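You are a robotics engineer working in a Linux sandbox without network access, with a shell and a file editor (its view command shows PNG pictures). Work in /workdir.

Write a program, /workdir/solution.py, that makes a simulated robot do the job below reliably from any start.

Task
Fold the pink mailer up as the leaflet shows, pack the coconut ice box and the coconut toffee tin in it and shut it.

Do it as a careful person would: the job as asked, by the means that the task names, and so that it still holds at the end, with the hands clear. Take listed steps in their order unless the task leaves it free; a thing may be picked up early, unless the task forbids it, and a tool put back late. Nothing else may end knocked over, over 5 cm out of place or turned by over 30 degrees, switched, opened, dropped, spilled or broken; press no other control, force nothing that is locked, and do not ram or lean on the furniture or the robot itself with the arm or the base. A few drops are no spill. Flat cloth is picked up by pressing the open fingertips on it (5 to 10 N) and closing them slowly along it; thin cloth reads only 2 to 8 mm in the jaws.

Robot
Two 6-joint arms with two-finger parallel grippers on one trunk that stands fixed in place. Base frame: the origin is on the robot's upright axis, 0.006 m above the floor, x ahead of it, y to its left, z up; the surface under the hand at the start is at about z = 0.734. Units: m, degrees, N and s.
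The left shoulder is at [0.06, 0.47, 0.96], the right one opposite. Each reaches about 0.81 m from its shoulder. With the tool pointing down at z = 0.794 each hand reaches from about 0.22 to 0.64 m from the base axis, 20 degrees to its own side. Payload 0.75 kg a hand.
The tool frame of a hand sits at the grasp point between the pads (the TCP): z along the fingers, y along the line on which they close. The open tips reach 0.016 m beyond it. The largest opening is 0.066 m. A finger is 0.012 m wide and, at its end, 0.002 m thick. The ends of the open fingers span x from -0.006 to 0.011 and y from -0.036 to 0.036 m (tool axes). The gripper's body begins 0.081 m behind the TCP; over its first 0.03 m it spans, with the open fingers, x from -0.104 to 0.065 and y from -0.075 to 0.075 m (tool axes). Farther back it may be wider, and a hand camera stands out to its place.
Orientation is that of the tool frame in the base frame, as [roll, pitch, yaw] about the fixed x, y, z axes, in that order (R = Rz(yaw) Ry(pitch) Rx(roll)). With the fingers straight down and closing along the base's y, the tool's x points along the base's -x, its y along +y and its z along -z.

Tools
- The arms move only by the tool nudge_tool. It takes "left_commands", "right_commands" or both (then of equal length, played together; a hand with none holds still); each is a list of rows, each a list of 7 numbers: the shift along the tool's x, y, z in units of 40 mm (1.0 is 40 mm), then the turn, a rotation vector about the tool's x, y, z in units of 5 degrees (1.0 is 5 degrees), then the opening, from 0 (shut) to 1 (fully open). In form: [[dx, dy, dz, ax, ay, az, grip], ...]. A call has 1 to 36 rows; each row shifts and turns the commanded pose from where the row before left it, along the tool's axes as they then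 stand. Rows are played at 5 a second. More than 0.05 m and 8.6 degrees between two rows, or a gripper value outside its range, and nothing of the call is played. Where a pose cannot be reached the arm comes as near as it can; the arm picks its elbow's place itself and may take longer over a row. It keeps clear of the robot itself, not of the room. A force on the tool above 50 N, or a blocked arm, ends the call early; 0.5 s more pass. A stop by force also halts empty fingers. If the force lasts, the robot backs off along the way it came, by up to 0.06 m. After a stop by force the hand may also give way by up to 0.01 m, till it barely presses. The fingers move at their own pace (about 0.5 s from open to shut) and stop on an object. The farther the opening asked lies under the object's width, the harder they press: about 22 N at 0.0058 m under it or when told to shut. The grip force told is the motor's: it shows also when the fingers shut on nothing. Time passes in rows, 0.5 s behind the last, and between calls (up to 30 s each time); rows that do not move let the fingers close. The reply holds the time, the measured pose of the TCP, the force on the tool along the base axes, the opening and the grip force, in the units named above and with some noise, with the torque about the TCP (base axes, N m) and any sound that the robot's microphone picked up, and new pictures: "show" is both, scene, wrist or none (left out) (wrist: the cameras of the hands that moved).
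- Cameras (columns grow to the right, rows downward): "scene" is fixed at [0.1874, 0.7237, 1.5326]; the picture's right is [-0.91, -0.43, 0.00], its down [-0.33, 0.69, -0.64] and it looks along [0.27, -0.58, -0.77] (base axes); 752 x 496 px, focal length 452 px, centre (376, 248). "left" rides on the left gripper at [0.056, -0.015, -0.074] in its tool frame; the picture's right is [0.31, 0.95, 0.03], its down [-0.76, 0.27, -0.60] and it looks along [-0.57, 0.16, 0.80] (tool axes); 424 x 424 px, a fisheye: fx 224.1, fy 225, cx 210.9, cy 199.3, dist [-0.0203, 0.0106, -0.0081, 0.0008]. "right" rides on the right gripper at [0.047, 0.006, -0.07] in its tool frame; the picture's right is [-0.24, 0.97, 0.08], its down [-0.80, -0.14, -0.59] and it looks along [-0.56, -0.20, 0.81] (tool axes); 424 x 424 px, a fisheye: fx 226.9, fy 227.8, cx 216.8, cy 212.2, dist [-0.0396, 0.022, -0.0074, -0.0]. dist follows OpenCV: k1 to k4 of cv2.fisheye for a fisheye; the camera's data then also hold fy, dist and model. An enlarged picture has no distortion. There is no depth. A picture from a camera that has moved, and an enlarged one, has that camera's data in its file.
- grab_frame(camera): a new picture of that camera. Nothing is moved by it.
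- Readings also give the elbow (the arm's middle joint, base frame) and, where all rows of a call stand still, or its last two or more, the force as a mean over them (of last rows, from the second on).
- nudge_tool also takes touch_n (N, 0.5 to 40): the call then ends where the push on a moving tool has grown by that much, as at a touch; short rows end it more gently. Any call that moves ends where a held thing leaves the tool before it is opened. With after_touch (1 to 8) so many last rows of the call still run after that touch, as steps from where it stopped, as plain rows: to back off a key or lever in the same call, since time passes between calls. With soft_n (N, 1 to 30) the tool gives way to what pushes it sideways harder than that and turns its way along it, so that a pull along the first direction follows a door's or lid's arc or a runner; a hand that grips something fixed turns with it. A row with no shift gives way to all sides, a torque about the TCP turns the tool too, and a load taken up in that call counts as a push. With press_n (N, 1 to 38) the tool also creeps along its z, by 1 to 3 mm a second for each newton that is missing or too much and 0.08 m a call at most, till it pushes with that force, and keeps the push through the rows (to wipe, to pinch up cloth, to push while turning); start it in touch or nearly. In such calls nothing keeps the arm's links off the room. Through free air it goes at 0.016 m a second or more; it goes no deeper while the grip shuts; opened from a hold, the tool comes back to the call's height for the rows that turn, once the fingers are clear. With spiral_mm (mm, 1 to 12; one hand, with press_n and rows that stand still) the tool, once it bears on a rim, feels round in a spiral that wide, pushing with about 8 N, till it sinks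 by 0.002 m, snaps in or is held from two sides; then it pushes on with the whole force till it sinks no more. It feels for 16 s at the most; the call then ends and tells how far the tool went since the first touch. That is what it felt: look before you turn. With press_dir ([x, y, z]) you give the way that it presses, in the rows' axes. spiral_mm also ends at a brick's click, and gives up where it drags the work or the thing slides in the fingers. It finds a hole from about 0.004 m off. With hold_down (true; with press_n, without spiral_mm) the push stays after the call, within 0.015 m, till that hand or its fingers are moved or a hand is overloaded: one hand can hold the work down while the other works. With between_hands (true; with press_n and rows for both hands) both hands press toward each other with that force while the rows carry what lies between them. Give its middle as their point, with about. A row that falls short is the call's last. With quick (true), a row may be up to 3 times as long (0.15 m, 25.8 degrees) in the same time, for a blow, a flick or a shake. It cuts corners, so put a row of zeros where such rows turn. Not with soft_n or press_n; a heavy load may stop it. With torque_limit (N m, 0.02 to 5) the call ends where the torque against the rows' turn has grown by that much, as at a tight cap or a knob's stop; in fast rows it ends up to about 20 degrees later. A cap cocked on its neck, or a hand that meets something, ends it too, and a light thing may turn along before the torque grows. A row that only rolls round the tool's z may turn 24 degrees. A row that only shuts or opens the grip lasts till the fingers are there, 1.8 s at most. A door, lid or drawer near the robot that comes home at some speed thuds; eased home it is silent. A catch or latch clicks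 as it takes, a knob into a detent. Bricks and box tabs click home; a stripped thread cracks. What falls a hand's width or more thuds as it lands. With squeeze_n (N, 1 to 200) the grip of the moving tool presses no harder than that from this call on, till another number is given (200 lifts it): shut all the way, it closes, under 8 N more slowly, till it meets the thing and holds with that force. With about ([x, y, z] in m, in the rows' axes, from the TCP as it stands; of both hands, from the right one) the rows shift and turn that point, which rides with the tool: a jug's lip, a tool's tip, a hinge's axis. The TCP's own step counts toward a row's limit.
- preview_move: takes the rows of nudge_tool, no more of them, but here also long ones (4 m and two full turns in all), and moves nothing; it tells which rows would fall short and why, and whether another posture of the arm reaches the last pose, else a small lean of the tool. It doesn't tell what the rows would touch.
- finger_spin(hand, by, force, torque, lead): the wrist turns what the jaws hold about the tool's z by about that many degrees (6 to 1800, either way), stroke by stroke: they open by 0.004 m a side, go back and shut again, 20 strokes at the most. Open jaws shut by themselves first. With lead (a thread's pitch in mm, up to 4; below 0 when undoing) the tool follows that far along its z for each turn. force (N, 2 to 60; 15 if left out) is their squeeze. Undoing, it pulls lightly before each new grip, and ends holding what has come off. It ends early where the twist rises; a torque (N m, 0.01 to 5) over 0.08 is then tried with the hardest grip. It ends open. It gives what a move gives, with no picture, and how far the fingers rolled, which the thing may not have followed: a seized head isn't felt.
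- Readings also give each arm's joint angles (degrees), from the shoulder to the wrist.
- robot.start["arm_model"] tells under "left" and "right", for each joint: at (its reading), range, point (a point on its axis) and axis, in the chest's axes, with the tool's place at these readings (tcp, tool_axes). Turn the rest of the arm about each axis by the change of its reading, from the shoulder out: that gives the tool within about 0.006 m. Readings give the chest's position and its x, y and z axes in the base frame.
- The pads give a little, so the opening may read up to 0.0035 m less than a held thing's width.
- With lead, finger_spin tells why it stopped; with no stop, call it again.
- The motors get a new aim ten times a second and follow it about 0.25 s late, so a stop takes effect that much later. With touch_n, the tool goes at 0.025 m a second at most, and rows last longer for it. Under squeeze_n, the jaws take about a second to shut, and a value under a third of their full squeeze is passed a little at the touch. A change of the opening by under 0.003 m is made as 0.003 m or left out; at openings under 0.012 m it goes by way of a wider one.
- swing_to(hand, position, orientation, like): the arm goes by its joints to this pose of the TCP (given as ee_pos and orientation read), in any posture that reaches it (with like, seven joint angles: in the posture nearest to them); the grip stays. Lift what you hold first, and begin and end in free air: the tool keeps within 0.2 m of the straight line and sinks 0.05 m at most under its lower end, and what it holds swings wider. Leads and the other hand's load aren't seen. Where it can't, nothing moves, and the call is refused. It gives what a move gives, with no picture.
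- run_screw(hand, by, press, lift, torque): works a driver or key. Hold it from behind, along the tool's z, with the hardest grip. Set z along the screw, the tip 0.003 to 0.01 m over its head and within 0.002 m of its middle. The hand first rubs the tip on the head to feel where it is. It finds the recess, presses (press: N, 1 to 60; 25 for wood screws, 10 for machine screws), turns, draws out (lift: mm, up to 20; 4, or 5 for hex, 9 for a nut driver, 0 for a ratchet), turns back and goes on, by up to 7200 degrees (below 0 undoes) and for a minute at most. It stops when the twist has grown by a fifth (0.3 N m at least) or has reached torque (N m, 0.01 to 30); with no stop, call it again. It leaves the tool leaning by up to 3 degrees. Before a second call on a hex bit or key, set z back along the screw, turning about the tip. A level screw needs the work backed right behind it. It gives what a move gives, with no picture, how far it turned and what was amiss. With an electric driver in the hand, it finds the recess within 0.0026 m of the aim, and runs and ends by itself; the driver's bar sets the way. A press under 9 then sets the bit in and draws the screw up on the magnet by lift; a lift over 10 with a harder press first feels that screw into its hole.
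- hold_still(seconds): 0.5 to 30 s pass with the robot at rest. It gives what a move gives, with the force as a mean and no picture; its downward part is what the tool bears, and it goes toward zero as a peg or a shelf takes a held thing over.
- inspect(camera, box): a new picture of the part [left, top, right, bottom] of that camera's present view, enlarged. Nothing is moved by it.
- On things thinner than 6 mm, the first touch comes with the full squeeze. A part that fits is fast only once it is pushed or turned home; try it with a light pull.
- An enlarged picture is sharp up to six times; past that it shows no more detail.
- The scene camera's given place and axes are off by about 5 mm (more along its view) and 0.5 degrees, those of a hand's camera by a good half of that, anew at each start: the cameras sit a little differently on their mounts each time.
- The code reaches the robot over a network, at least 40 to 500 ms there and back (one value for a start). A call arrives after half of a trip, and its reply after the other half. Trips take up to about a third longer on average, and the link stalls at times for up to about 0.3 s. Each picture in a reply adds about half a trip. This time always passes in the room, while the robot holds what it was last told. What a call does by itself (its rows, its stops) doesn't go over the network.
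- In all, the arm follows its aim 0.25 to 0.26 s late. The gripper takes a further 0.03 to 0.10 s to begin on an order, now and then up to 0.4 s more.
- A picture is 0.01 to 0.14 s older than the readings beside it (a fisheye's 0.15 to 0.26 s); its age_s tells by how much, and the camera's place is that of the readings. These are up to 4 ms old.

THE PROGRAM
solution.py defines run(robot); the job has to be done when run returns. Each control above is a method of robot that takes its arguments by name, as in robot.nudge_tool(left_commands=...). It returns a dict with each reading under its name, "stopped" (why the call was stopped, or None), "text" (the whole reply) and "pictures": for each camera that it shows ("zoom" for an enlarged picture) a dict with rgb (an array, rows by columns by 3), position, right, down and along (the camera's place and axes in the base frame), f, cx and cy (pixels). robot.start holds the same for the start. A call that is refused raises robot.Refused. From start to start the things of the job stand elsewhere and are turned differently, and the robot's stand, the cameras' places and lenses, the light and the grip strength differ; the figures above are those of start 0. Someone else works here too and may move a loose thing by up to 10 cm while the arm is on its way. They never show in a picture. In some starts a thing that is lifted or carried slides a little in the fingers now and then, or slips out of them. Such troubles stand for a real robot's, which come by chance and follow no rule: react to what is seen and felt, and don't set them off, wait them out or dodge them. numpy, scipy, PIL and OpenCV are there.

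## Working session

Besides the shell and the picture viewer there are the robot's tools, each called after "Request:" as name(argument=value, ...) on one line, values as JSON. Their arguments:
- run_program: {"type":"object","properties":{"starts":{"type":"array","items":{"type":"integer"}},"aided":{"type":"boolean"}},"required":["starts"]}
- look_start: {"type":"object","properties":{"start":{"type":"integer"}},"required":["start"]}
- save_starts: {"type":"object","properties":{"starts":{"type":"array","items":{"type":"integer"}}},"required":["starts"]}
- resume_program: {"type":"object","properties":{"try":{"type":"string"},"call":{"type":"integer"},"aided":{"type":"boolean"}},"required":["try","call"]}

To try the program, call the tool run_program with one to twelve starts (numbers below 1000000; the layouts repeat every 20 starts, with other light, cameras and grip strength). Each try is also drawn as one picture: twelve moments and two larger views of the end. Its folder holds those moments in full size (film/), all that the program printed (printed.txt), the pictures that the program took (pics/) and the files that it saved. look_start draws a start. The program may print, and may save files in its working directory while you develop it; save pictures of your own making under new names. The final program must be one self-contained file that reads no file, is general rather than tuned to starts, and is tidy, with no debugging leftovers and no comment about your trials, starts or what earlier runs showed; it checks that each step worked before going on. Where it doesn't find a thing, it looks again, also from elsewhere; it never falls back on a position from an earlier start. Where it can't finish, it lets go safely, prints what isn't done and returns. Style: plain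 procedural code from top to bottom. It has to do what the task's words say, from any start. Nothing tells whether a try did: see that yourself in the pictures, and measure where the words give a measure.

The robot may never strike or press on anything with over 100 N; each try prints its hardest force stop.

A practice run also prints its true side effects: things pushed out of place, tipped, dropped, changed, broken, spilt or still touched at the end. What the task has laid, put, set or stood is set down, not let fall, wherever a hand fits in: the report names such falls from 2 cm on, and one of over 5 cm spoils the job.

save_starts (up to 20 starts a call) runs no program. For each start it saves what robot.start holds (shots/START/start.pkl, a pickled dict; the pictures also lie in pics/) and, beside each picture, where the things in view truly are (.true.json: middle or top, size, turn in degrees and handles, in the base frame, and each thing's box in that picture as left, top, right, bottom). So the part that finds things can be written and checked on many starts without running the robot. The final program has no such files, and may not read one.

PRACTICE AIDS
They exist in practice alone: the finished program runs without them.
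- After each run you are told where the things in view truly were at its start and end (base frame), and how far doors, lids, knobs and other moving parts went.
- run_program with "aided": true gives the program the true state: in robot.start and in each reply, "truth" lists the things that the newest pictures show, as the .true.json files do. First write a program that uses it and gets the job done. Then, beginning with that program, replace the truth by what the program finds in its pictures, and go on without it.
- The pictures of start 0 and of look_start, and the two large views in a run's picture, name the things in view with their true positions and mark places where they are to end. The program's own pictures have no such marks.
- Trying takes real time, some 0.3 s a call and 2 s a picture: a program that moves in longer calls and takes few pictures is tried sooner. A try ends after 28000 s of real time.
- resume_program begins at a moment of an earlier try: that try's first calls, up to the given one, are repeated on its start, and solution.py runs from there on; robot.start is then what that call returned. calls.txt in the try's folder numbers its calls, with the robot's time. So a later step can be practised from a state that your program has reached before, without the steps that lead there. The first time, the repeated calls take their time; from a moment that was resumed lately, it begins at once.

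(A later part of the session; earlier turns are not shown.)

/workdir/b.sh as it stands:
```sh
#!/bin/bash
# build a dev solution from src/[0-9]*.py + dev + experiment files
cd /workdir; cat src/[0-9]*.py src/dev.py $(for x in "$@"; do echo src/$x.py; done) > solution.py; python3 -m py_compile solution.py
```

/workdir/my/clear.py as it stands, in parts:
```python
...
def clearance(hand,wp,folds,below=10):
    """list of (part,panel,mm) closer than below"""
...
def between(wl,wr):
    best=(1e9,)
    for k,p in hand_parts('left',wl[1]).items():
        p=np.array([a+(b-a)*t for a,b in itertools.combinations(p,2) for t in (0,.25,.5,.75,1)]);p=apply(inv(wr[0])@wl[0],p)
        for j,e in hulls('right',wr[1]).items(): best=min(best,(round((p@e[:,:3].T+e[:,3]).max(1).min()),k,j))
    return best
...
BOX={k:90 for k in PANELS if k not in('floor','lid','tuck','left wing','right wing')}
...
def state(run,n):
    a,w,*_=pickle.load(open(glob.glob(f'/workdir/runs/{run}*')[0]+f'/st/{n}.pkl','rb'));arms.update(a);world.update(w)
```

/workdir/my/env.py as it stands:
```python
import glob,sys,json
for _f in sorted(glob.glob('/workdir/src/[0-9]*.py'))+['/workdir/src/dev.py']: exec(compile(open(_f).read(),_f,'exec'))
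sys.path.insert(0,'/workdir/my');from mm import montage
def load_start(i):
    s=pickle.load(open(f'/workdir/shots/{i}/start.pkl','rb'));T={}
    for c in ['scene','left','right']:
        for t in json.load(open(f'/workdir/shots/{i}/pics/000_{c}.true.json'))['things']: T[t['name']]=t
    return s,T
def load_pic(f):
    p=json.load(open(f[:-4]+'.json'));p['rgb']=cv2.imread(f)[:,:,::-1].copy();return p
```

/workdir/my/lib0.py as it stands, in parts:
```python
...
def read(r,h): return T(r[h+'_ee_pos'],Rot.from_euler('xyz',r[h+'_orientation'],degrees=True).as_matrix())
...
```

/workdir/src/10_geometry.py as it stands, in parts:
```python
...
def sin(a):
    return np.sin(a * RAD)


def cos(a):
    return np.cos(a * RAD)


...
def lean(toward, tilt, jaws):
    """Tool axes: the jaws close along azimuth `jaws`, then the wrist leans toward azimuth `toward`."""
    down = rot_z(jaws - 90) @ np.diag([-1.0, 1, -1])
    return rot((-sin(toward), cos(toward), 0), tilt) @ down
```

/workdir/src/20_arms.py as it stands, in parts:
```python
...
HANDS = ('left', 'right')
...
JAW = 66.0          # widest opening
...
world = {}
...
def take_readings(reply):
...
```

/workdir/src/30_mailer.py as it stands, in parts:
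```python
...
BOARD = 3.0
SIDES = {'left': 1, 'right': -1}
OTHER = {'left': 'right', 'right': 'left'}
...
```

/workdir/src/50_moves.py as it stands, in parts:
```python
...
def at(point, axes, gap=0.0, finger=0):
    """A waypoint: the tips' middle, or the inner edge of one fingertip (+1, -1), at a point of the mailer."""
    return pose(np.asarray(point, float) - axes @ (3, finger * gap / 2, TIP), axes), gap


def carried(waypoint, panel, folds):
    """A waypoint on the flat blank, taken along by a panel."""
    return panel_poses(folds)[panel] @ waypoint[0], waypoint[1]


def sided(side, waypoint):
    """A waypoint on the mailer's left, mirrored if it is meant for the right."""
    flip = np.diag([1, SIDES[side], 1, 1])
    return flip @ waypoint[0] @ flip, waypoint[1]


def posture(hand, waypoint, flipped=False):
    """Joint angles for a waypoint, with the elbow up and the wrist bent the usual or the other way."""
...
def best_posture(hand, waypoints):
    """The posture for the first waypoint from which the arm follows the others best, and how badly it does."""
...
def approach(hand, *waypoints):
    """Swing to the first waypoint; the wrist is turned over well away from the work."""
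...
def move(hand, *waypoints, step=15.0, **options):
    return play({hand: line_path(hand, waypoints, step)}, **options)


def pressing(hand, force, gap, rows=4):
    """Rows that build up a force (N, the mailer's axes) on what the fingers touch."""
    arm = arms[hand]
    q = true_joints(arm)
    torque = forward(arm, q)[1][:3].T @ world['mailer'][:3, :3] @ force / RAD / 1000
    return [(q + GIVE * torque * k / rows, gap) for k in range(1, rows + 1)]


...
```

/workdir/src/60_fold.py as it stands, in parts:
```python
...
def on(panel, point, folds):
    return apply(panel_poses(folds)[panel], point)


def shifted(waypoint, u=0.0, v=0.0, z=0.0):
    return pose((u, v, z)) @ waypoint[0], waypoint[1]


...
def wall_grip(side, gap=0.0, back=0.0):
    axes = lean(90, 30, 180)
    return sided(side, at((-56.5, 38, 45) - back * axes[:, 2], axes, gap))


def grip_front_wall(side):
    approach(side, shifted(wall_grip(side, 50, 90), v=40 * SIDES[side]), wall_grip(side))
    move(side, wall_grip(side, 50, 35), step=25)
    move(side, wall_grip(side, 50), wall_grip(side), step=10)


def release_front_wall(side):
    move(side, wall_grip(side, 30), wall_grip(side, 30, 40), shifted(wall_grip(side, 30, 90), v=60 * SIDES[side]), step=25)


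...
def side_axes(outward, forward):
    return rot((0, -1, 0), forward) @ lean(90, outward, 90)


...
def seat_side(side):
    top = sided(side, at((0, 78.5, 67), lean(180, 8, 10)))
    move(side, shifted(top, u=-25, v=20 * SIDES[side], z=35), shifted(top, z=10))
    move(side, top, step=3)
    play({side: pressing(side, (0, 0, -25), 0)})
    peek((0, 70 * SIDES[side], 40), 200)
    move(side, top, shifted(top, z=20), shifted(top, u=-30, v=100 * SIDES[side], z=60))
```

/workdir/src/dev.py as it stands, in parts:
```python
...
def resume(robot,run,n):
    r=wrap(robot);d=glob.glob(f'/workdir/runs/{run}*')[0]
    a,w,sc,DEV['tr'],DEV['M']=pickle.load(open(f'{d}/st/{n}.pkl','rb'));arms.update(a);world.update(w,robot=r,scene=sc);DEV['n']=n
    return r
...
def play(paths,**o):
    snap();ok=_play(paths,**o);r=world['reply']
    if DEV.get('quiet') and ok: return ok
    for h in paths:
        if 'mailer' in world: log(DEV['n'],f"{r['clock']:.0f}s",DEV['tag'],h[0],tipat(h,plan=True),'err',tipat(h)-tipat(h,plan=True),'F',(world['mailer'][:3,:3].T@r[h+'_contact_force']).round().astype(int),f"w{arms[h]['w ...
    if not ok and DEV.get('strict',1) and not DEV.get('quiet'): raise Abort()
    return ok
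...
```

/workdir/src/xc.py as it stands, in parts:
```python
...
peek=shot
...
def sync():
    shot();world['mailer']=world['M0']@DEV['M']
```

```bash
cd /workdir && W=150 ./L | sed 's/LO=90 LT=81 LI=98//'; ./M 4 340
```

```text
/workdir/runs/029_start18
      T 185 ([0.391, 0.071, 0.733], 4.0, 0) front=90 back=88 lid=-0  LW=1 RFE=-24 RO=0 RT=1 RI=1
187 404s  r [-105.8 -113.9   28. ] err [-1.2 -1.2 -1.3] F [-2 -3  4] w0.0 [  44   38  120  114   42 -154]
188 410s  r [-50.  -42.9  28. ] err [ 2.1 -1.8 -1.4] F [ 0 -4  2] w17.1 [  46   46   98  101   37 -135]
      T 190 ([0.393, 0.074, 0.733], 6.0, 0) front=90 back=88 lid=-0  LW=1 RFE=164 RBE=-17 RO=0 RT=1 RI=1
191 420s  r [ -49.4 -138.9   78. ] err [ 0.4 -0.   0.4] F [ 3  3 -3] w46.5 [  36   32  114   94   44 -137]
      T 192 ([0.393, 0.074, 0.733], 6.0, 0) front=90 back=88 lid=-0  LW=1 RFE=97 RO=0 RT=1 RI=1
196 430s  r [ 108.5 -110.7   32.2] err [-2.  -1.8 -0.9] F [-6 -3  3] w0.0 [ 33  53  83  97  35 145]
197 436s  r [ 41.6 -45.3  33.5] err [-2.4 -0.1 -2.1] F [-5 -3  3] w0.0 [ 44  50  89 113  28 137]
      T 199 ([0.393, 0.073, 0.733], 5.0, 0) front=90 back=89  RFE=97 RBE=166 RO=0 RT=1 RI=1
200 445s  r [  28.3 -141.5   84.3] err [-0.1  1.3  0.2] F [ 5  3 -3] w0.0 [ 34  35 108 109  35 132]
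      T 201 ([0.393, 0.073, 0.733], 5.0, 0) front=90 back=89  LW=1 RFE=97 RBE=98 RO=0 RT=1 RI=1
205 453s  l [-56.5  49.8  77.8] err [ 0.7 -0.7  0.1] F [ 3 -4 -3] w2.2 [ 40  21 123  81  28  63]
206 454s  r [   0.  -207.6   58.6] err [-0.4 -1.8 -1.4] F [-5 -2  1] w0.0 [34 33 98 33 42  6]
207 458s  l [-56.5  38.   45. ] err [0.9 1.5 1.2] F [-7 13  8] w2.2 [ 45  26 116  54  23  92]
207 458s  r [   0.  -185.6   58.6] err [ 0.7 -4.6 -2.1] F [-6 -6  1] w0.0 [36 34 95 32 42  9]
      T 208 ([0.394, 0.077, 0.733], 6.0, 0) front=90 back=89  LW=1 RFE=97 RBE=98 RO=21 RT=12 RI=11
209 462s  r [ -0.  -85.8 113.5] err [ 0.2 -2.4 -1.3] F [-5 -6  0] w0.0 [46 38 75 24 53 29]
      T 210 ([0.394, 0.076, 0.733], 6.0, 0) front=90 back=89  RFE=97 RBE=98 RO=74 RT=24 RI=7
211 465s  r [  2.6 -57.7  60.4] err [0.5 0.2 2.7] F [2 1 3] w58.2 [55 42 78 -4 36 51]
212 469s  r [ -1.2 -71.8  18. ] err [-0.2  0.9  2. ] F [-6 -8  3] w36.7 [ 62  60  51 -23  70  67]
213 470s  r [ -0. -82.  13.] err [0.6 5.7 9.8] F [2 4 3] w18.5 [ 61  58  55 -23  67  67]
      T 214 ([0.396, 0.075, 0.733], 7.0, 0) front=90 back=89 lid=-2  RFE=92 RBE=92 RO=90 RT=70 RI=104
215 473s  r [ -0. -82.  13.] err [ 3.8  1.9 10.1] F [-1 -1  2] w12.3 [ 61  58  55 -23  67  67]
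      T 216 ([0.397, 0.075, 0.733], 7.0, 0) front=90 back=89 lid=-3  RFE=90 RBE=90 RO=90 RT=69 RI=111
217 475s  r [ -0. -82.  13.] err [ 4.   1.7 10.9] F [2 1 2] w12.0 [ 61  58  55 -24  67  67]
      T 218 ([0.397, 0.075, 0.733], 6.0, 0) front=90 back=89 lid=-3  RFE=90 RBE=90 RO=90 RT=69 RI=111
219 477s  r [ -0. -82.  13.] err [ 4.2  1.5 11.3] F [-4 -7  2] w12.3 [ 61  58  55 -24  67  67]
221 479s  r [ -0. -82.  13.] err [ 4.5  1.5 11.7] F [-1 -2  4] w12.3 [ 61  58  55 -24  67  67]
223 481s  r [ -0. -82.  13.] err [ 4.7  1.4 12. ] F [-4 -8  3] w12.3 [ 61  58  55 -24  67  67]
224 483s  r [ -0. -92.   3.] err [ 2.4  9.1 16.2] F [2 5 0] w14.6 [ 61  57  58 -24  64  68]
      T 225 ([0.396, 0.073, 0.733], 6.0, 0) front=90 back=89 lid=-2  RFE=90 RBE=90 RO=90 RT=71 RI=109
226 487s  r [-25. -74.  93.] err [ 0.3 -1.5  1.5] F [-1 -1 -3] w34.7 [ 64  50  56 -22  75  67]
      T 227 ([0.396, 0.073, 0.733], 5.0, 0) front=90 back=89 lid=-2  RFE=90 RBE=90 RO=90 RT=74 RI=105
228 491s  r [ -0.  -78.5  77. ] err [-1.5 -1.5  0.7] F [-7 -8  0] w0.0 [ 55  51  55  -5  70 -28]
229 492s  r [  0.  -78.5  67. ] err [4.3 1.4 8. ] F [2 3 8] w0.0 [ 55  51  55  -6  68 -28]
230 494s  r [ -8.1 -91.3  35.7] err [11.4 10.2 32.9] F [ 2  4 25] w0.0 [ 55  52  55  -6  68 -28]
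      T 231 ([0.396, 0.073, 0.733], 5.0, 0) front=90 back=89 lid=-2  RFE=90 RBE=90 RO=90 RT=75 RI=104
232 498s  r [ -30.  -178.5  127. ] err [ 1.6 -0.7  1.6] F [ 5  6 -1] w0.0 [ 50  28  87  -6  60 -32]
      T 233 ([0.396, 0.073, 0.733], 6.0, 0) front=90 back=89 lid=-2  LW=1 RFE=90 RO=90 RT=76 RI=103
234 500s  l [-56.5 143.  122.9] err [-1.5 -2.4  0.4] F [ 4 -2 -2] w30.2 [ 33   5 130  44  34  94]
      T 235 ([0.396, 0.073, 0.733], 6.0, 0) front=90 LFE=90  LW=1 RFE=90 RBE=90 RO=90 RT=76 RI=103
```

```bash
cd /workdir && cat > src/70_shut.py <<'E'
# ---------------------------------------------------------------- shutting

def tuck_grip(side, angle, gap=0.0, v=46):
    flat = at((256, v, BOARD / 2), lean(90, 90, 90), gap)
    return sided(side, carried(flat, 'tuck', {'back': 89, 'tuck': angle}))


def crease_tuck(side):
    bend = [tuck_grip(side, angle) for angle in (0, 20, 40, 60, 80, 100, 118)]
    approach(side, tuck_grip(side, 0, 50, 150), *bend)
    move(side, tuck_grip(side, 0, 50, 80), step=25)
    move(side, tuck_grip(side, 0, 50), bend[0], step=10)
    move(side, *bend, step=6)
    peek((40, 0, 150), 250)
    move(side, *bend[:3:-1], tuck_grip(side, 62), step=6)
    move(side, tuck_grip(side, 62, 20), tuck_grip(side, 62, 20), tuck_grip(side, 62, 20, 170), step=20)


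def wing_push(side, angle):
    """One fingertip on the outside of the wing, the other finger behind the lid."""
    point = on('left wing', (163, 110, 0), {'back': 90, 'left wing': angle})
    behind = np.interp(angle, (80, 110), (68, 58.5))
    return sided(side, at(point, lean(90, 80, 0), max(behind - point[0], 0), -1))


def fold_wing(side, angle):
    sweep = [wing_push(side, a) for a in np.linspace(-20, angle, 12)]
    start, out = shifted(sweep[0], u=25), 80 * SIDES[side]
    approach(side, shifted(start, v=out, z=20), *sweep[::4])
    move(side, start, step=25)
    move(side, *sweep[:6], step=7)
    peek((40, 0, 110), 250)
    move(side, *sweep[6:], step=7)
    take_readings(world['robot'].hold_still(seconds=5))
    peek((40, 0, 110), 250)
    move(side, *sweep[:6:-1], shifted(sweep[7], u=8, v=out, z=20), step=12)


def wall_top(side, z=67):
    return sided(side, at((0, 81, z), side_axes(38, 0)))


def pin_box(side):
    approach(side, shifted(wall_top(side, 110), v=70 * SIDES[side]), wall_top(side))
    move(side, wall_top(side, 77))
    move(side, wall_top(side, 66), step=3)
    play({side: pressing(side, (0, 0, -10), 0)})


def unpin_box(side):
    move(side, wall_top(side), wall_top(side, 80), shifted(wall_top(side, 120), v=90 * SIDES[side]))


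def roof(lid, tuck, reach, forward, slack=0.0):
    """One fingertip on the outside of the tuck flap, the other finger on the back of the lid."""
    point = on('tuck', (229.7 + reach, 0, 0), {'back': 90, 'lid': lid, 'tuck': tuck})
    gap = (reach * sin(tuck) + 1.5 - 1.5 * cos(tuck)) / cos(lid - forward)
    return at(point, lean(180, forward, 0), gap + slack, -1)


def lid_top(lid, forward):
    return at(on('lid', (202, 0, 0), {'back': 90, 'lid': lid}), lean(180, forward, 0), JAW, 1)


def shut_lid(hand):
    down = [roof(0, 40, 52, 0, 22), roof(0, 70, 44, 0, 10), roof(0, 90, 42, 0, 6), roof(0, 106, 42, 0, 3)]
    over = [roof(*key) for key in ((10, 107, 41, 5), (20, 108, 40, 10), (30, 110, 38, 16), (40, 112, 37, 22),
                                   (55, 116, 35, 33), (68, 114, 33, 40))]
    home = [lid_top(70, 25), lid_top(80, 25), lid_top(91, 20)]
    approach(hand, shifted(down[0], u=-30, v=110 * SIDES[hand], z=25), *down, *over, *home)
    move(hand, shifted(down[0], z=15), step=25)
    move(hand, *down, step=7)
    peek((20, 0, 120), 250)
    move(hand, *over[:5], step=7)
    peek((0, 0, 80), 250)
    move(hand, *over[5:], step=5)
    peek((0, 0, 80), 250)
    move(hand, *home, step=5)
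    play({hand: pressing(hand, (0, 0, -10), JAW)})
    take_readings(world['robot'].hold_still(seconds=10))
    peek((0, 0, 60), 250)
    move(hand, home[-1], shifted(home[-1], z=15), step=3)
    move(hand, shifted(home[-1], z=70), shifted(home[-1], v=150 * SIDES[hand], z=90), step=25)


E
sed -i 's/lean(180, 8, 10)/lean(180, 22, 0)/; s/(0, 78.5, 67)/(0, 78, 67)/' src/60_fold.py
python3 - <<'E'
exec(open('my/env.py').read());exec(open('my/clear.py').read())
state('029',235)
print('old seat',clearance('right',sided('right',at((0,78.5,67),lean(180,8,10))),BOX,5))
print('seat',clearance('right',sided('right',at((0,78,67),lean(180,22,0))),BOX,12))
for f in (20,24):
  for h in HANDS: print('home',f,clearance(h,sided(h,at((0,80,20),side_axes(-11,f),40)),BOX,12),between(*[sided(h,at((0,70,20),side_axes(-11,f),40)),wall_grip(OTHER[h])][::SIDES[h]]))
for a in (0,60,118): print('tuck',a,clearance('right',tuck_grip('right',a,3),dict(BOX,tuck=a)),best_posture('right',[tuck_grip('right',a)])[0])
for a in (0,90,160): print('wing',a,clearance('right',wing_push('right',a),dict(BOX,tuck=62,**{'right wing':a})),[best_posture(h,[wing_push(h,a)])[0] for h in HANDS])
W={'left wing':95,'right wing':95}
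for k in ((0,106,42,0),(20,108,40,10),(40,112,37,22),(68,114,33,40)):
    F=dict(BOX,lid=k[0],tuck=k[1],**W);print(k,clearance('left',roof(*k),F),'|',clearance('right',wall_top('right'),F,6),between(roof(*k),wall_top('right')),posture('left',roof(*k))[0])
E
cat > src/x3.py <<'E'
def main(robot):
    robot=resume(robot,'029',233);sync()
    seat_side('right');sync();crease_tuck('right');sync();fold_wing('right',160);sync()
    release_front_wall('left');sync();grip_front_wall('right');sync();fold_wing('left',160);sync()
    release_front_wall('right');sync();pin_box('right');sync();shut_lid('left');unpin_box('right');sync()
    robot.hold_still(seconds=10);sync()
E
./b.sh xc x3
```

```text
old seat body/lid:-3 body/tuck:-6 f+1/RO:1 f-1/RO:1 f+1/RT:0 f-1/RT:0 f+1/RI:1 f-1/RI:1 body/RW:4
seat f+1/RO:1 f-1/RO:1 f+1/RT:-0 f-1/RT:1 f+1/RI:0 f-1/RI:1
home 20 f-1/floor:10 eye/front:9 cam/lid:-11 cam/tuck:-8 f+1/LFE:8 f+1/LO:4 f+1/LT:4 f+1/LI:11 cam/LW:-8 (17, 'body', 'eye')
home 20 f+1/floor:10 eye/front:10 cam/lid:-11 cam/tuck:-8 f-1/RFE:8 f-1/RO:4 f-1/RT:4 f-1/RI:11 cam/RW:-8 (16, 'eye', 'body')
home 24 f-1/floor:10 f+1/front:11 f-1/front:11 eye/front:7 cam/lid:-4 cam/tuck:0 f+1/LFE:7 f+1/LO:4 f+1/LT:4 f+1/LI:10 cam/LW:-1 (18, 'body', 'eye')
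home 24 f+1/floor:10 f+1/front:11 f-1/front:11 eye/front:8 cam/lid:-4 cam/tuck:0 f-1/RFE:7 f-1/RO:4 f-1/RT:4 f-1/RI:10 cam/RW:-1 (15, 'eye', 'body')
tuck 0 f+1/tuck:-4 f-1/tuck:3 eye/RW:-2 [  34.1   49.9   75.4  107.    67.4 -127.7]
tuck 60 f+1/lid:9 f-1/lid:9 f+1/tuck:-2 f-1/tuck:2 eye/RW:3 [ 35.5  48.2  82.6 -69.8 -68.1 -13.8]
tuck 118 f+1/lid:0 f-1/lid:6 f+1/tuck:1 f-1/tuck:-1 f+1/RW:-11 f-1/RW:5 [ 35.6  51.8  81.9 -68.6 -69.2 -74.7]
wing 0 f+1/RW:-3 f-1/RW:10 [array([ 11.1,  40.8, 113.3, -78.8, -73.5,  25.8]), array([  27.7,   53.7,   81. ,   98.1,   67.6, -134.4])]
wing 90 f-1/lid:7 f+1/RW:-0 f-1/RW:7 [array([ 17.5,  40.2, 115. , -72.5, -71.1,  23.9]), array([  32.6,   53. ,   82.5,  102.2,   64.4, -136. ])]
wing 160 f-1/lid:0 f+1/RW:-0 f-1/RW:0 [array([ 21.9,  42.2, 109.4, -69.6, -68.1,  26.9]), array([  35.8,   56.7,   74.2,  102.4,   61.1, -131.5])]
(0, 106, 42, 0) f+1/lid:-0 f+1/tuck:-0 f-1/tuck:0 | f+1/RO:2 f-1/RO:-0 f+1/RT:1 f-1/RT:-0 f+1/RI:3 f-1/RI:3 (52, 'f+1', 'body') [ 46.8  42.7  53.   -0.   84.4 -37.1]
(20, 108, 40, 10) f+1/lid:0 f+1/tuck:3 f-1/tuck:-0 | f+1/RO:2 f-1/RO:-0 f+1/RT:1 f-1/RT:-0 f+1/RI:3 f-1/RI:3 (34, 'cam', 'body') [ 52.9  34.6  71.4  -9.2  69.1 -28.1]
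(40, 112, 37, 22) f+1/lid:1 f+1/tuck:7 f-1/tuck:0 | f+1/RO:2 f-1/RO:-0 f+1/RT:1 f-1/RT:-0 f+1/RI:3 f-1/RI:3 (23, 'cam', 'body') [ 59.6  31.4  84.3 -24.   57.2 -12.4]
(68, 114, 33, 40) f-1/front:8 f+1/lid:-0 f-1/tuck:1 | f+1/RO:2 f-1/RO:-0 f+1/RT:1 f-1/RT:-0 f+1/RI:3 f-1/RI:3 (29, 'cam', 'eye') [ 68.2  35.   94.6 -52.2  51.6  18.7]
```

```bash
cd /workdir && ls && wc -l src/*.py
```

```text
L
M
__pycache__
b.sh
my
pics
runs
shots
solution.py
src
start0
   80 src/10_geometry.py
  189 src/20_arms.py
   70 src/30_mailer.py
  113 src/40_vision.py
  115 src/50_moves.py
  181 src/60_fold.py
   85 src/70_shut.py
   59 src/dev.py
   25 src/x1.py
   16 src/x2.py
    6 src/x3.py
   21 src/xc.py
  960 total
```

```bash
cd /workdir && cat src/10_geometry.py src/20_arms.py src/30_mailer.py
```

```text
import re

import cv2
import numpy as np
from scipy.optimize import least_squares
from scipy.spatial.transform import Rotation

# ---------------------------------------------------------------- geometry (mm, degrees)

RAD = np.pi / 180
inv = np.linalg.inv
norm = np.linalg.norm


def sin(a):
    return np.sin(a * RAD)


def cos(a):
    return np.cos(a * RAD)


def unit(v):
    v = np.asarray(v, float)
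    return v / np.maximum(norm(v, axis=-1, keepdims=True), 1e-12)


def skew(a):
    return np.array([[0, -a[2], a[1]], [a[2], 0, -a[0]], [-a[1], a[0], 0]])


def rot(axis, angle):
    k = skew(axis)
    return np.eye(3) + sin(angle) * k + (1 - cos(angle)) * k @ k


def rot_z(angle):
    return rot((0, 0, 1), angle)


def pose(p, r=np.eye(3)):
    m = np.eye(4)
    m[:3, :3], m[:3, 3] = r, p
    return m


def offset(x):
    """The pose for a shift x[:3] and a rotation vector x[3:]."""
    return pose(x[:3], rot(unit(x[3:6]), norm(x[3:6])))


def twist(a, b):
    """Shift and rotation vector that lead from pose a to pose b."""
    return np.r_[b[:3, 3] - a[:3, 3], Rotation.from_matrix(b[:3, :3] @ a[:3, :3].T).as_rotvec() / RAD]


def apply(m, points):
    return np.asarray(points, float) @ m[:3, :3].T + m[:3, 3]


def level_pose(x):
    """The pose for x, y, z and a turn about the upright."""
    return pose(x[:3], rot_z(x[3]))


def heading(m):
    return np.arctan2(m[1, 0], m[0, 0]) / RAD


def squared_up(columns):
    u, _, vt = np.linalg.svd(np.column_stack(columns))
    return u @ vt


def lean(toward, tilt, jaws):
    """Tool axes: the jaws close along azimuth `jaws`, then the wrist leans toward azimuth `toward`."""
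    down = rot_z(jaws - 90) @ np.diag([-1.0, 1, -1])
    return rot((-sin(toward), cos(toward), 0), tilt) @ down


# ---------------------------------------------------------------- the arms

HANDS = ('left', 'right')
TIP = 16.0          # the fingertips lie this far beyond the TCP
JAW = 66.0          # widest opening
PARK = np.array([8.0, -15, 115, 0, 78, 8])
FRICTION = np.array([0.16, 0.55, 0.42, 0.2, 0.32, 0.21])     # lag of each joint behind its aim
FRICTION_PER_LOAD = np.array([0, 0.075, 0, 0, 0, 0])
SAG_PER_LOAD = np.array([0, -0.175, -0.10, -0.54, -0.2, 0])
GIVE = np.array([0.35, 0.21, 0.22, 0.3, 0.2, 2.7])           # degrees per N m

arms = {}
world = {}


def make_arm(start, hand):
    m, six = start['arm_model'][hand], [0, 1, 3, 4, 5, 6]
    chest = 1000 * np.array(start['chest position'])
    return dict(at=np.array(m['at'])[six], limits=np.array(m['range'])[six],
                point=1000 * np.array(m['point'])[six] + chest, axis=unit(np.array(m['axis'])[six]),
                tool=pose(1000 * np.array(m['tcp']) + chest, squared_up(m['tool_axes'])),
                zero=np.zeros(6), mount=np.zeros(6), way=np.zeros(6),
                friction=FRICTION.copy(), bias=np.zeros(6), lags=[], views=[], gap=JAW)


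def forward(arm, q):
    """Tool pose, Jacobian and joint places for the joint angles q."""
    r, t = np.eye(3), np.zeros(3)
    points, axes = np.zeros((6, 3)), np.zeros((6, 3))
    for i in range(6):
        points[i], axes[i] = r @ arm['point'][i] + t, r @ arm['axis'][i]
        r = r @ rot(arm['axis'][i], q[i] - arm['at'][i])
        t = points[i] - r @ arm['point'][i]
    tool = pose(t, r) @ arm['tool']
    return tool, np.vstack([np.cross(axes, tool[:3, 3] - points).T * RAD, axes.T]), points


def inverse(arm, goal, q):
    """Joint angles near q for the tool pose; the fingertips' place counts more than their lean."""
    low, high = arm['limits'][:, 0] + 6, arm['limits'][:, 1] - 5
    low[2] = 16
    q, weight = np.clip(q, low, high), np.array([1, 1, 1, 0.3, 0.3, 0.3])
    reach = pose((0, 0, TIP))
    for _ in range(25):
        tool, jac, _ = forward(arm, q)
        miss = twist(tool @ reach, goal @ reach)
        jac[:3] -= skew(tool[:3, 2] * TIP) @ jac[3:] * RAD
        jac *= weight[:, None]
        for _ in range(2):
            step = np.linalg.solve(jac.T @ jac + 0.002 * np.eye(6), jac.T @ (miss * weight))
            jac[:, ((q <= low) & (step < 0)) | ((q >= high) & (step > 0))] = 0
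        if np.abs(step).max() < 0.01:
            break
        q = np.clip(q + step * min(1, 20 / np.abs(step).max()), low, high)
    return q, miss


def gravity_load(arm, q):
    tool, jac, p = forward(arm, q)
    masses = ((0.3 * p[1] + 0.7 * p[2], 7.7, 1), (0.4 * p[2] + 0.6 * p[4], 7.3, 2),
              (0.45 * tool[:3, 3] + 0.55 * p[4], 9.3, 4))
    return sum(weight / 1000 * (np.cross(at - p, (0, 0, -1)) * jac[3:].T).sum(1) * (np.arange(6) <= last)
               for at, weight, last in masses)


def lag(arm, q, way):
    """How far the aim has to lead each joint to keep it moving that way."""
    load = gravity_load(arm, q)
    return way * (arm['friction'] + FRICTION_PER_LOAD * np.abs(load)) + SAG_PER_LOAD * load + arm['bias']


def read_pose(reply, hand):
    return pose(1000 * np.array(reply[hand + '_ee_pos']),
                Rotation.from_euler('xyz', reply[hand + '_orientation'], degrees=True).as_matrix())


def take_readings(reply):
    world['reply'] = reply
    world['clicks'] = world.get('clicks', 0) + reply['text'].count('click')
    for hand, arm in arms.items():
        q = np.delete(reply[hand + '_joint angles'], 2)
        tool, jac, _ = forward(arm, q)
        arm['read_tool'] = read_pose(reply, hand)
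        q += np.linalg.solve(jac.T @ jac + 4 * np.eye(6), jac.T @ twist(tool, arm['read_tool']))
        arm['read'] = q
        arm['width'] = 1000 * reply[hand + '_gripper_width']


def true_joints(arm):
    return arm['read'] + arm['zero']


def true_tool(hand):
    return forward(arms[hand], true_joints(arms[hand]))[0]


def swing_aim(hand, aim, like):
    angles = Rotation.from_matrix(aim[:3, :3]).as_euler('xyz', degrees=True)
    take_readings(world['robot'].swing_to(hand=hand, position=(aim[:3, 3] / 1000).tolist(),
                                          orientation=angles.tolist(), like=np.insert(like, 2, 0).tolist()))
    arms[hand]['aim'] = aim


def swing(hand, q):
    """Swing to a posture; this also makes the robot's aim known."""
    arm = arms[hand]
    read = q - arm['zero']
    way = np.clip((read - arm['read']) / 0.5, -1, 1)
    swing_aim(hand, forward(arm, read + lag(arm, read, way))[0], read)
    arm.update(q=q, way=way)


def row_between(a, b, gap):
    step = twist(np.eye(4), inv(a) @ b)
    return [*(step[:3] / 40).tolist(), *(step[3:] / 5).tolist(), float(np.clip(gap / JAW, 0, 1))]


def play(paths, **options):
    """Run the hands together through lists of (true joint angles, jaw gap), one entry a row."""
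    plan = []
    state = {hand: {key: arms[hand][key] for key in ('q', 'way', 'aim', 'gap')} for hand in paths}
    for i in range(max(len(path) for path in paths.values())):
        before, state, parts = state, {}, 1
        for hand, path in paths.items():
            arm, old = arms[hand], before[hand]
            q, gap = path[min(i, len(path) - 1)]
            way = np.clip(old['way'] + (q - old['q']) / 0.04, -1, 1)
            read = q - arm['zero']
            aim = forward(arm, read + lag(arm, read, way))[0]
            state[hand] = dict(q=q, way=way, aim=aim, gap=gap)
            step = twist(old['aim'], aim)
            parts = max(parts, int(norm(step[:3]) / 49) + 1, int(norm(step[3:]) / 8.5) + 1)
        for k in range(1, parts):
            plan.append({hand: dict(state[hand], aim=blend(before[hand]['aim'], state[hand]['aim'], k / parts))
                         for hand in paths})
        plan.append(state)
    while plan:
        chunk = plan[:36 if len(plan) > 72 or len(plan) <= 36 else len(plan) // 2]
        rows = {}
        for hand in paths:
            aims = [arms[hand]['aim']] + [state[hand]['aim'] for state in chunk]
            rows[hand + '_commands'] = [row_between(a, b, state[hand]['gap'])
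                                        for a, b, state in zip(aims, aims[1:], chunk)]
        reply = world['robot'].nudge_tool(**rows, **options)
        take_readings(reply)
        let_go = re.search(r'stopped in row (\d+).*left the tool', reply['text'])
        if let_go:
            chunk = chunk[:int(let_go.group(1))]
        for hand in paths:
            arms[hand].update(chunk[-1][hand])
        if let_go:
            for hand in paths:
                swing_aim(hand, arms[hand]['aim'], arms[hand]['read'])
        elif reply['stopped'] or 'hand out of reach' in reply['text']:
            for hand in paths:
                swing(hand, true_joints(arms[hand]))
            return False
        plan = plan[len(chunk):]
    return True


def blend(a, b, share):
    step = twist(a, b) * share
    return pose(a[:3, 3] + step[:3], offset(step)[:3, :3] @ a[:3, :3])


def joint_path(arm, start, end, gap, ease, step=40):
    """Rows for a straight line in joint space that slows down at its end."""
    tools = [forward(arm, start + (end - start) * k / 6)[0] for k in range(7)]
    moves = np.array([twist(a, b) for a, b in zip(tools, tools[1:])])
    n = max(norm(moves[:, :3], axis=1).sum() / step, norm(moves[:, 3:], axis=1).sum() / 7.5,
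            np.abs(end - start).max() / 11)
    n = int(n) + 1
    shares = np.cumsum([1] * n + list(ease)) / (n + sum(ease))
    return [(start + (end - start) * share, gap) for share in shares]


def learn_lag(hand):
    """After a move through free air, refine the model of friction and sag."""
    arm = arms[hand]
    wanted = arm['q'] - arm['zero']
    arm['lags'].append((arm['way'], wanted - arm['read'] + arm['bias'] + arm['way'] * (arm['friction'] - FRICTION),
                        forward(arm, wanted)[1] / np.array([0.8, 0.8, 0.8, 0.15, 0.15, 0.15])[:, None]))
    a = np.vstack([jac @ np.hstack([np.eye(6), np.diag(way)]) for way, _, jac in arm['lags']])
    b = np.hstack([jac @ miss for _, miss, jac in arm['lags']])
    x = np.linalg.solve(a.T @ a + np.diag([4] * 6 + [60] * 6), a.T @ b)
    arm['bias'], arm['friction'] = x[:6], FRICTION + x[6:]


# ---------------------------------------------------------------- the mailer
# Its frame lies under the middle of its floor: u runs toward the lid, v to the left, z up.

BOARD = 3.0
SIDES = {'left': 1, 'right': -1}
OTHER = {'left': 'right', 'right': 'left'}
ENDS = {'back': 1, 'front': -1}


def mirrored(half):
    return half + [(u, -v) for u, v in half[::-1]]


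def make_panels():
    """name: (parent, point on the crease, axis of the fold, clockwise outline on the flat blank)"""
    panels = {
        'floor': (None, (0, 0), (1, 0), mirrored([(-56.5, 83.3), (56.5, 83.3)])),
        'front': ('floor', (-56.5, 0), (0, 1),
                  mirrored([(-109.5, 2), (-112.5, 7.5), (-120, 11), (-120, 80), (-56.5, 80)])),
        'back': ('floor', (56.5, 0), (0, -1), mirrored([(56.5, 80), (119.7, 80)])),
        'lid': ('back', (119.7, 0), (0, -1), mirrored([(119.7, 72.5), (229.7, 72.5)])),
        'tuck': ('lid', (229.7, 0), (0, -1),
                 mirrored([(229.7, 67.5), (268, 67.5), (277, 64.5), (283.5, 58), (286.5, 49)]))}
    ear = [(59.5, 80), (59.5, 129), (64, 132.5), (102, 132.5), (116, 107), (118, 80)]
    inner = [(19, 214.3), (22, 217.7), (37.5, 217.7), (40.5, 214.3), (51.5, 214.3), (53.5, 153.3)]
    wing = [(121.5, 72.5), (127, 88), (137, 102), (151, 115), (168.5, 126.5), (203.5, 126.5), (222.5, 72.5)]
    for side, s in SIDES.items():
        for name, parent, crease, outline in (
                ('front ear', 'front', 80, [(-u, v) for u, v in ear[::-1]]),
                ('back ear', 'back', 80, ear),
                ('outer', 'floor', 83.3,
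                 [(-56.5, 83.3), (-57.8, 90), (-57.8, 146.5), (57.8, 146.5), (57.8, 90), (56.5, 83.3)]),
                ('top', side + ' outer', 146.5, [(-54, 146.5), (-54, 153.3), (54, 153.3), (54, 146.5)]),
                ('inner', side + ' top', 153.3, [(-u, v) for u, v in inner[::-1]] + inner),
                ('wing', 'lid', 72.5, wing)):
            panels[side + ' ' + name] = (parent, (0, s * crease), (s, 0), [(u, s * v) for u, v in outline][::s])
    return panels


PANELS = make_panels()


def panel_poses(folds):
    """For each panel, the pose that takes it from the flat blank to where these folds put it."""
    poses = {}
    for name, (parent, point, axis, _) in PANELS.items():
        r, pivot = rot((*axis, 0), folds.get(name, 0)), np.array([*point, BOARD / 2])
        poses[name] = poses.get(parent, np.eye(4)) @ pose(pivot - r @ pivot, r)
    return poses


def make_rim(step=5):
    """Points along the cut edges of the blank: panel, place, direction along the edge."""
    names, points, along = [], [], []
    for name, (_, _, _, outline) in PANELS.items():
        for a, b in zip(np.array(outline), np.roll(outline, -1, 0)):
            d, count = unit(b - a), int(norm(b - a) // step)
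            for i in range(count):
                p = a + (b - a) * (i + 0.5) / count
                beyond = (p[0] - 4 * d[1], p[1] + 4 * d[0])
                if all(cv2.pointPolygonTest(np.float32(other[3]), beyond, True) < -1 for other in PANELS.values()):
                    names.append(name)
                    points.append((*p, BOARD))
                    along.append((*d, 0))
    return np.array(names), np.array(points), np.array(along)


RIM_PANEL, RIM_POINT, RIM_ALONG = make_rim()
```

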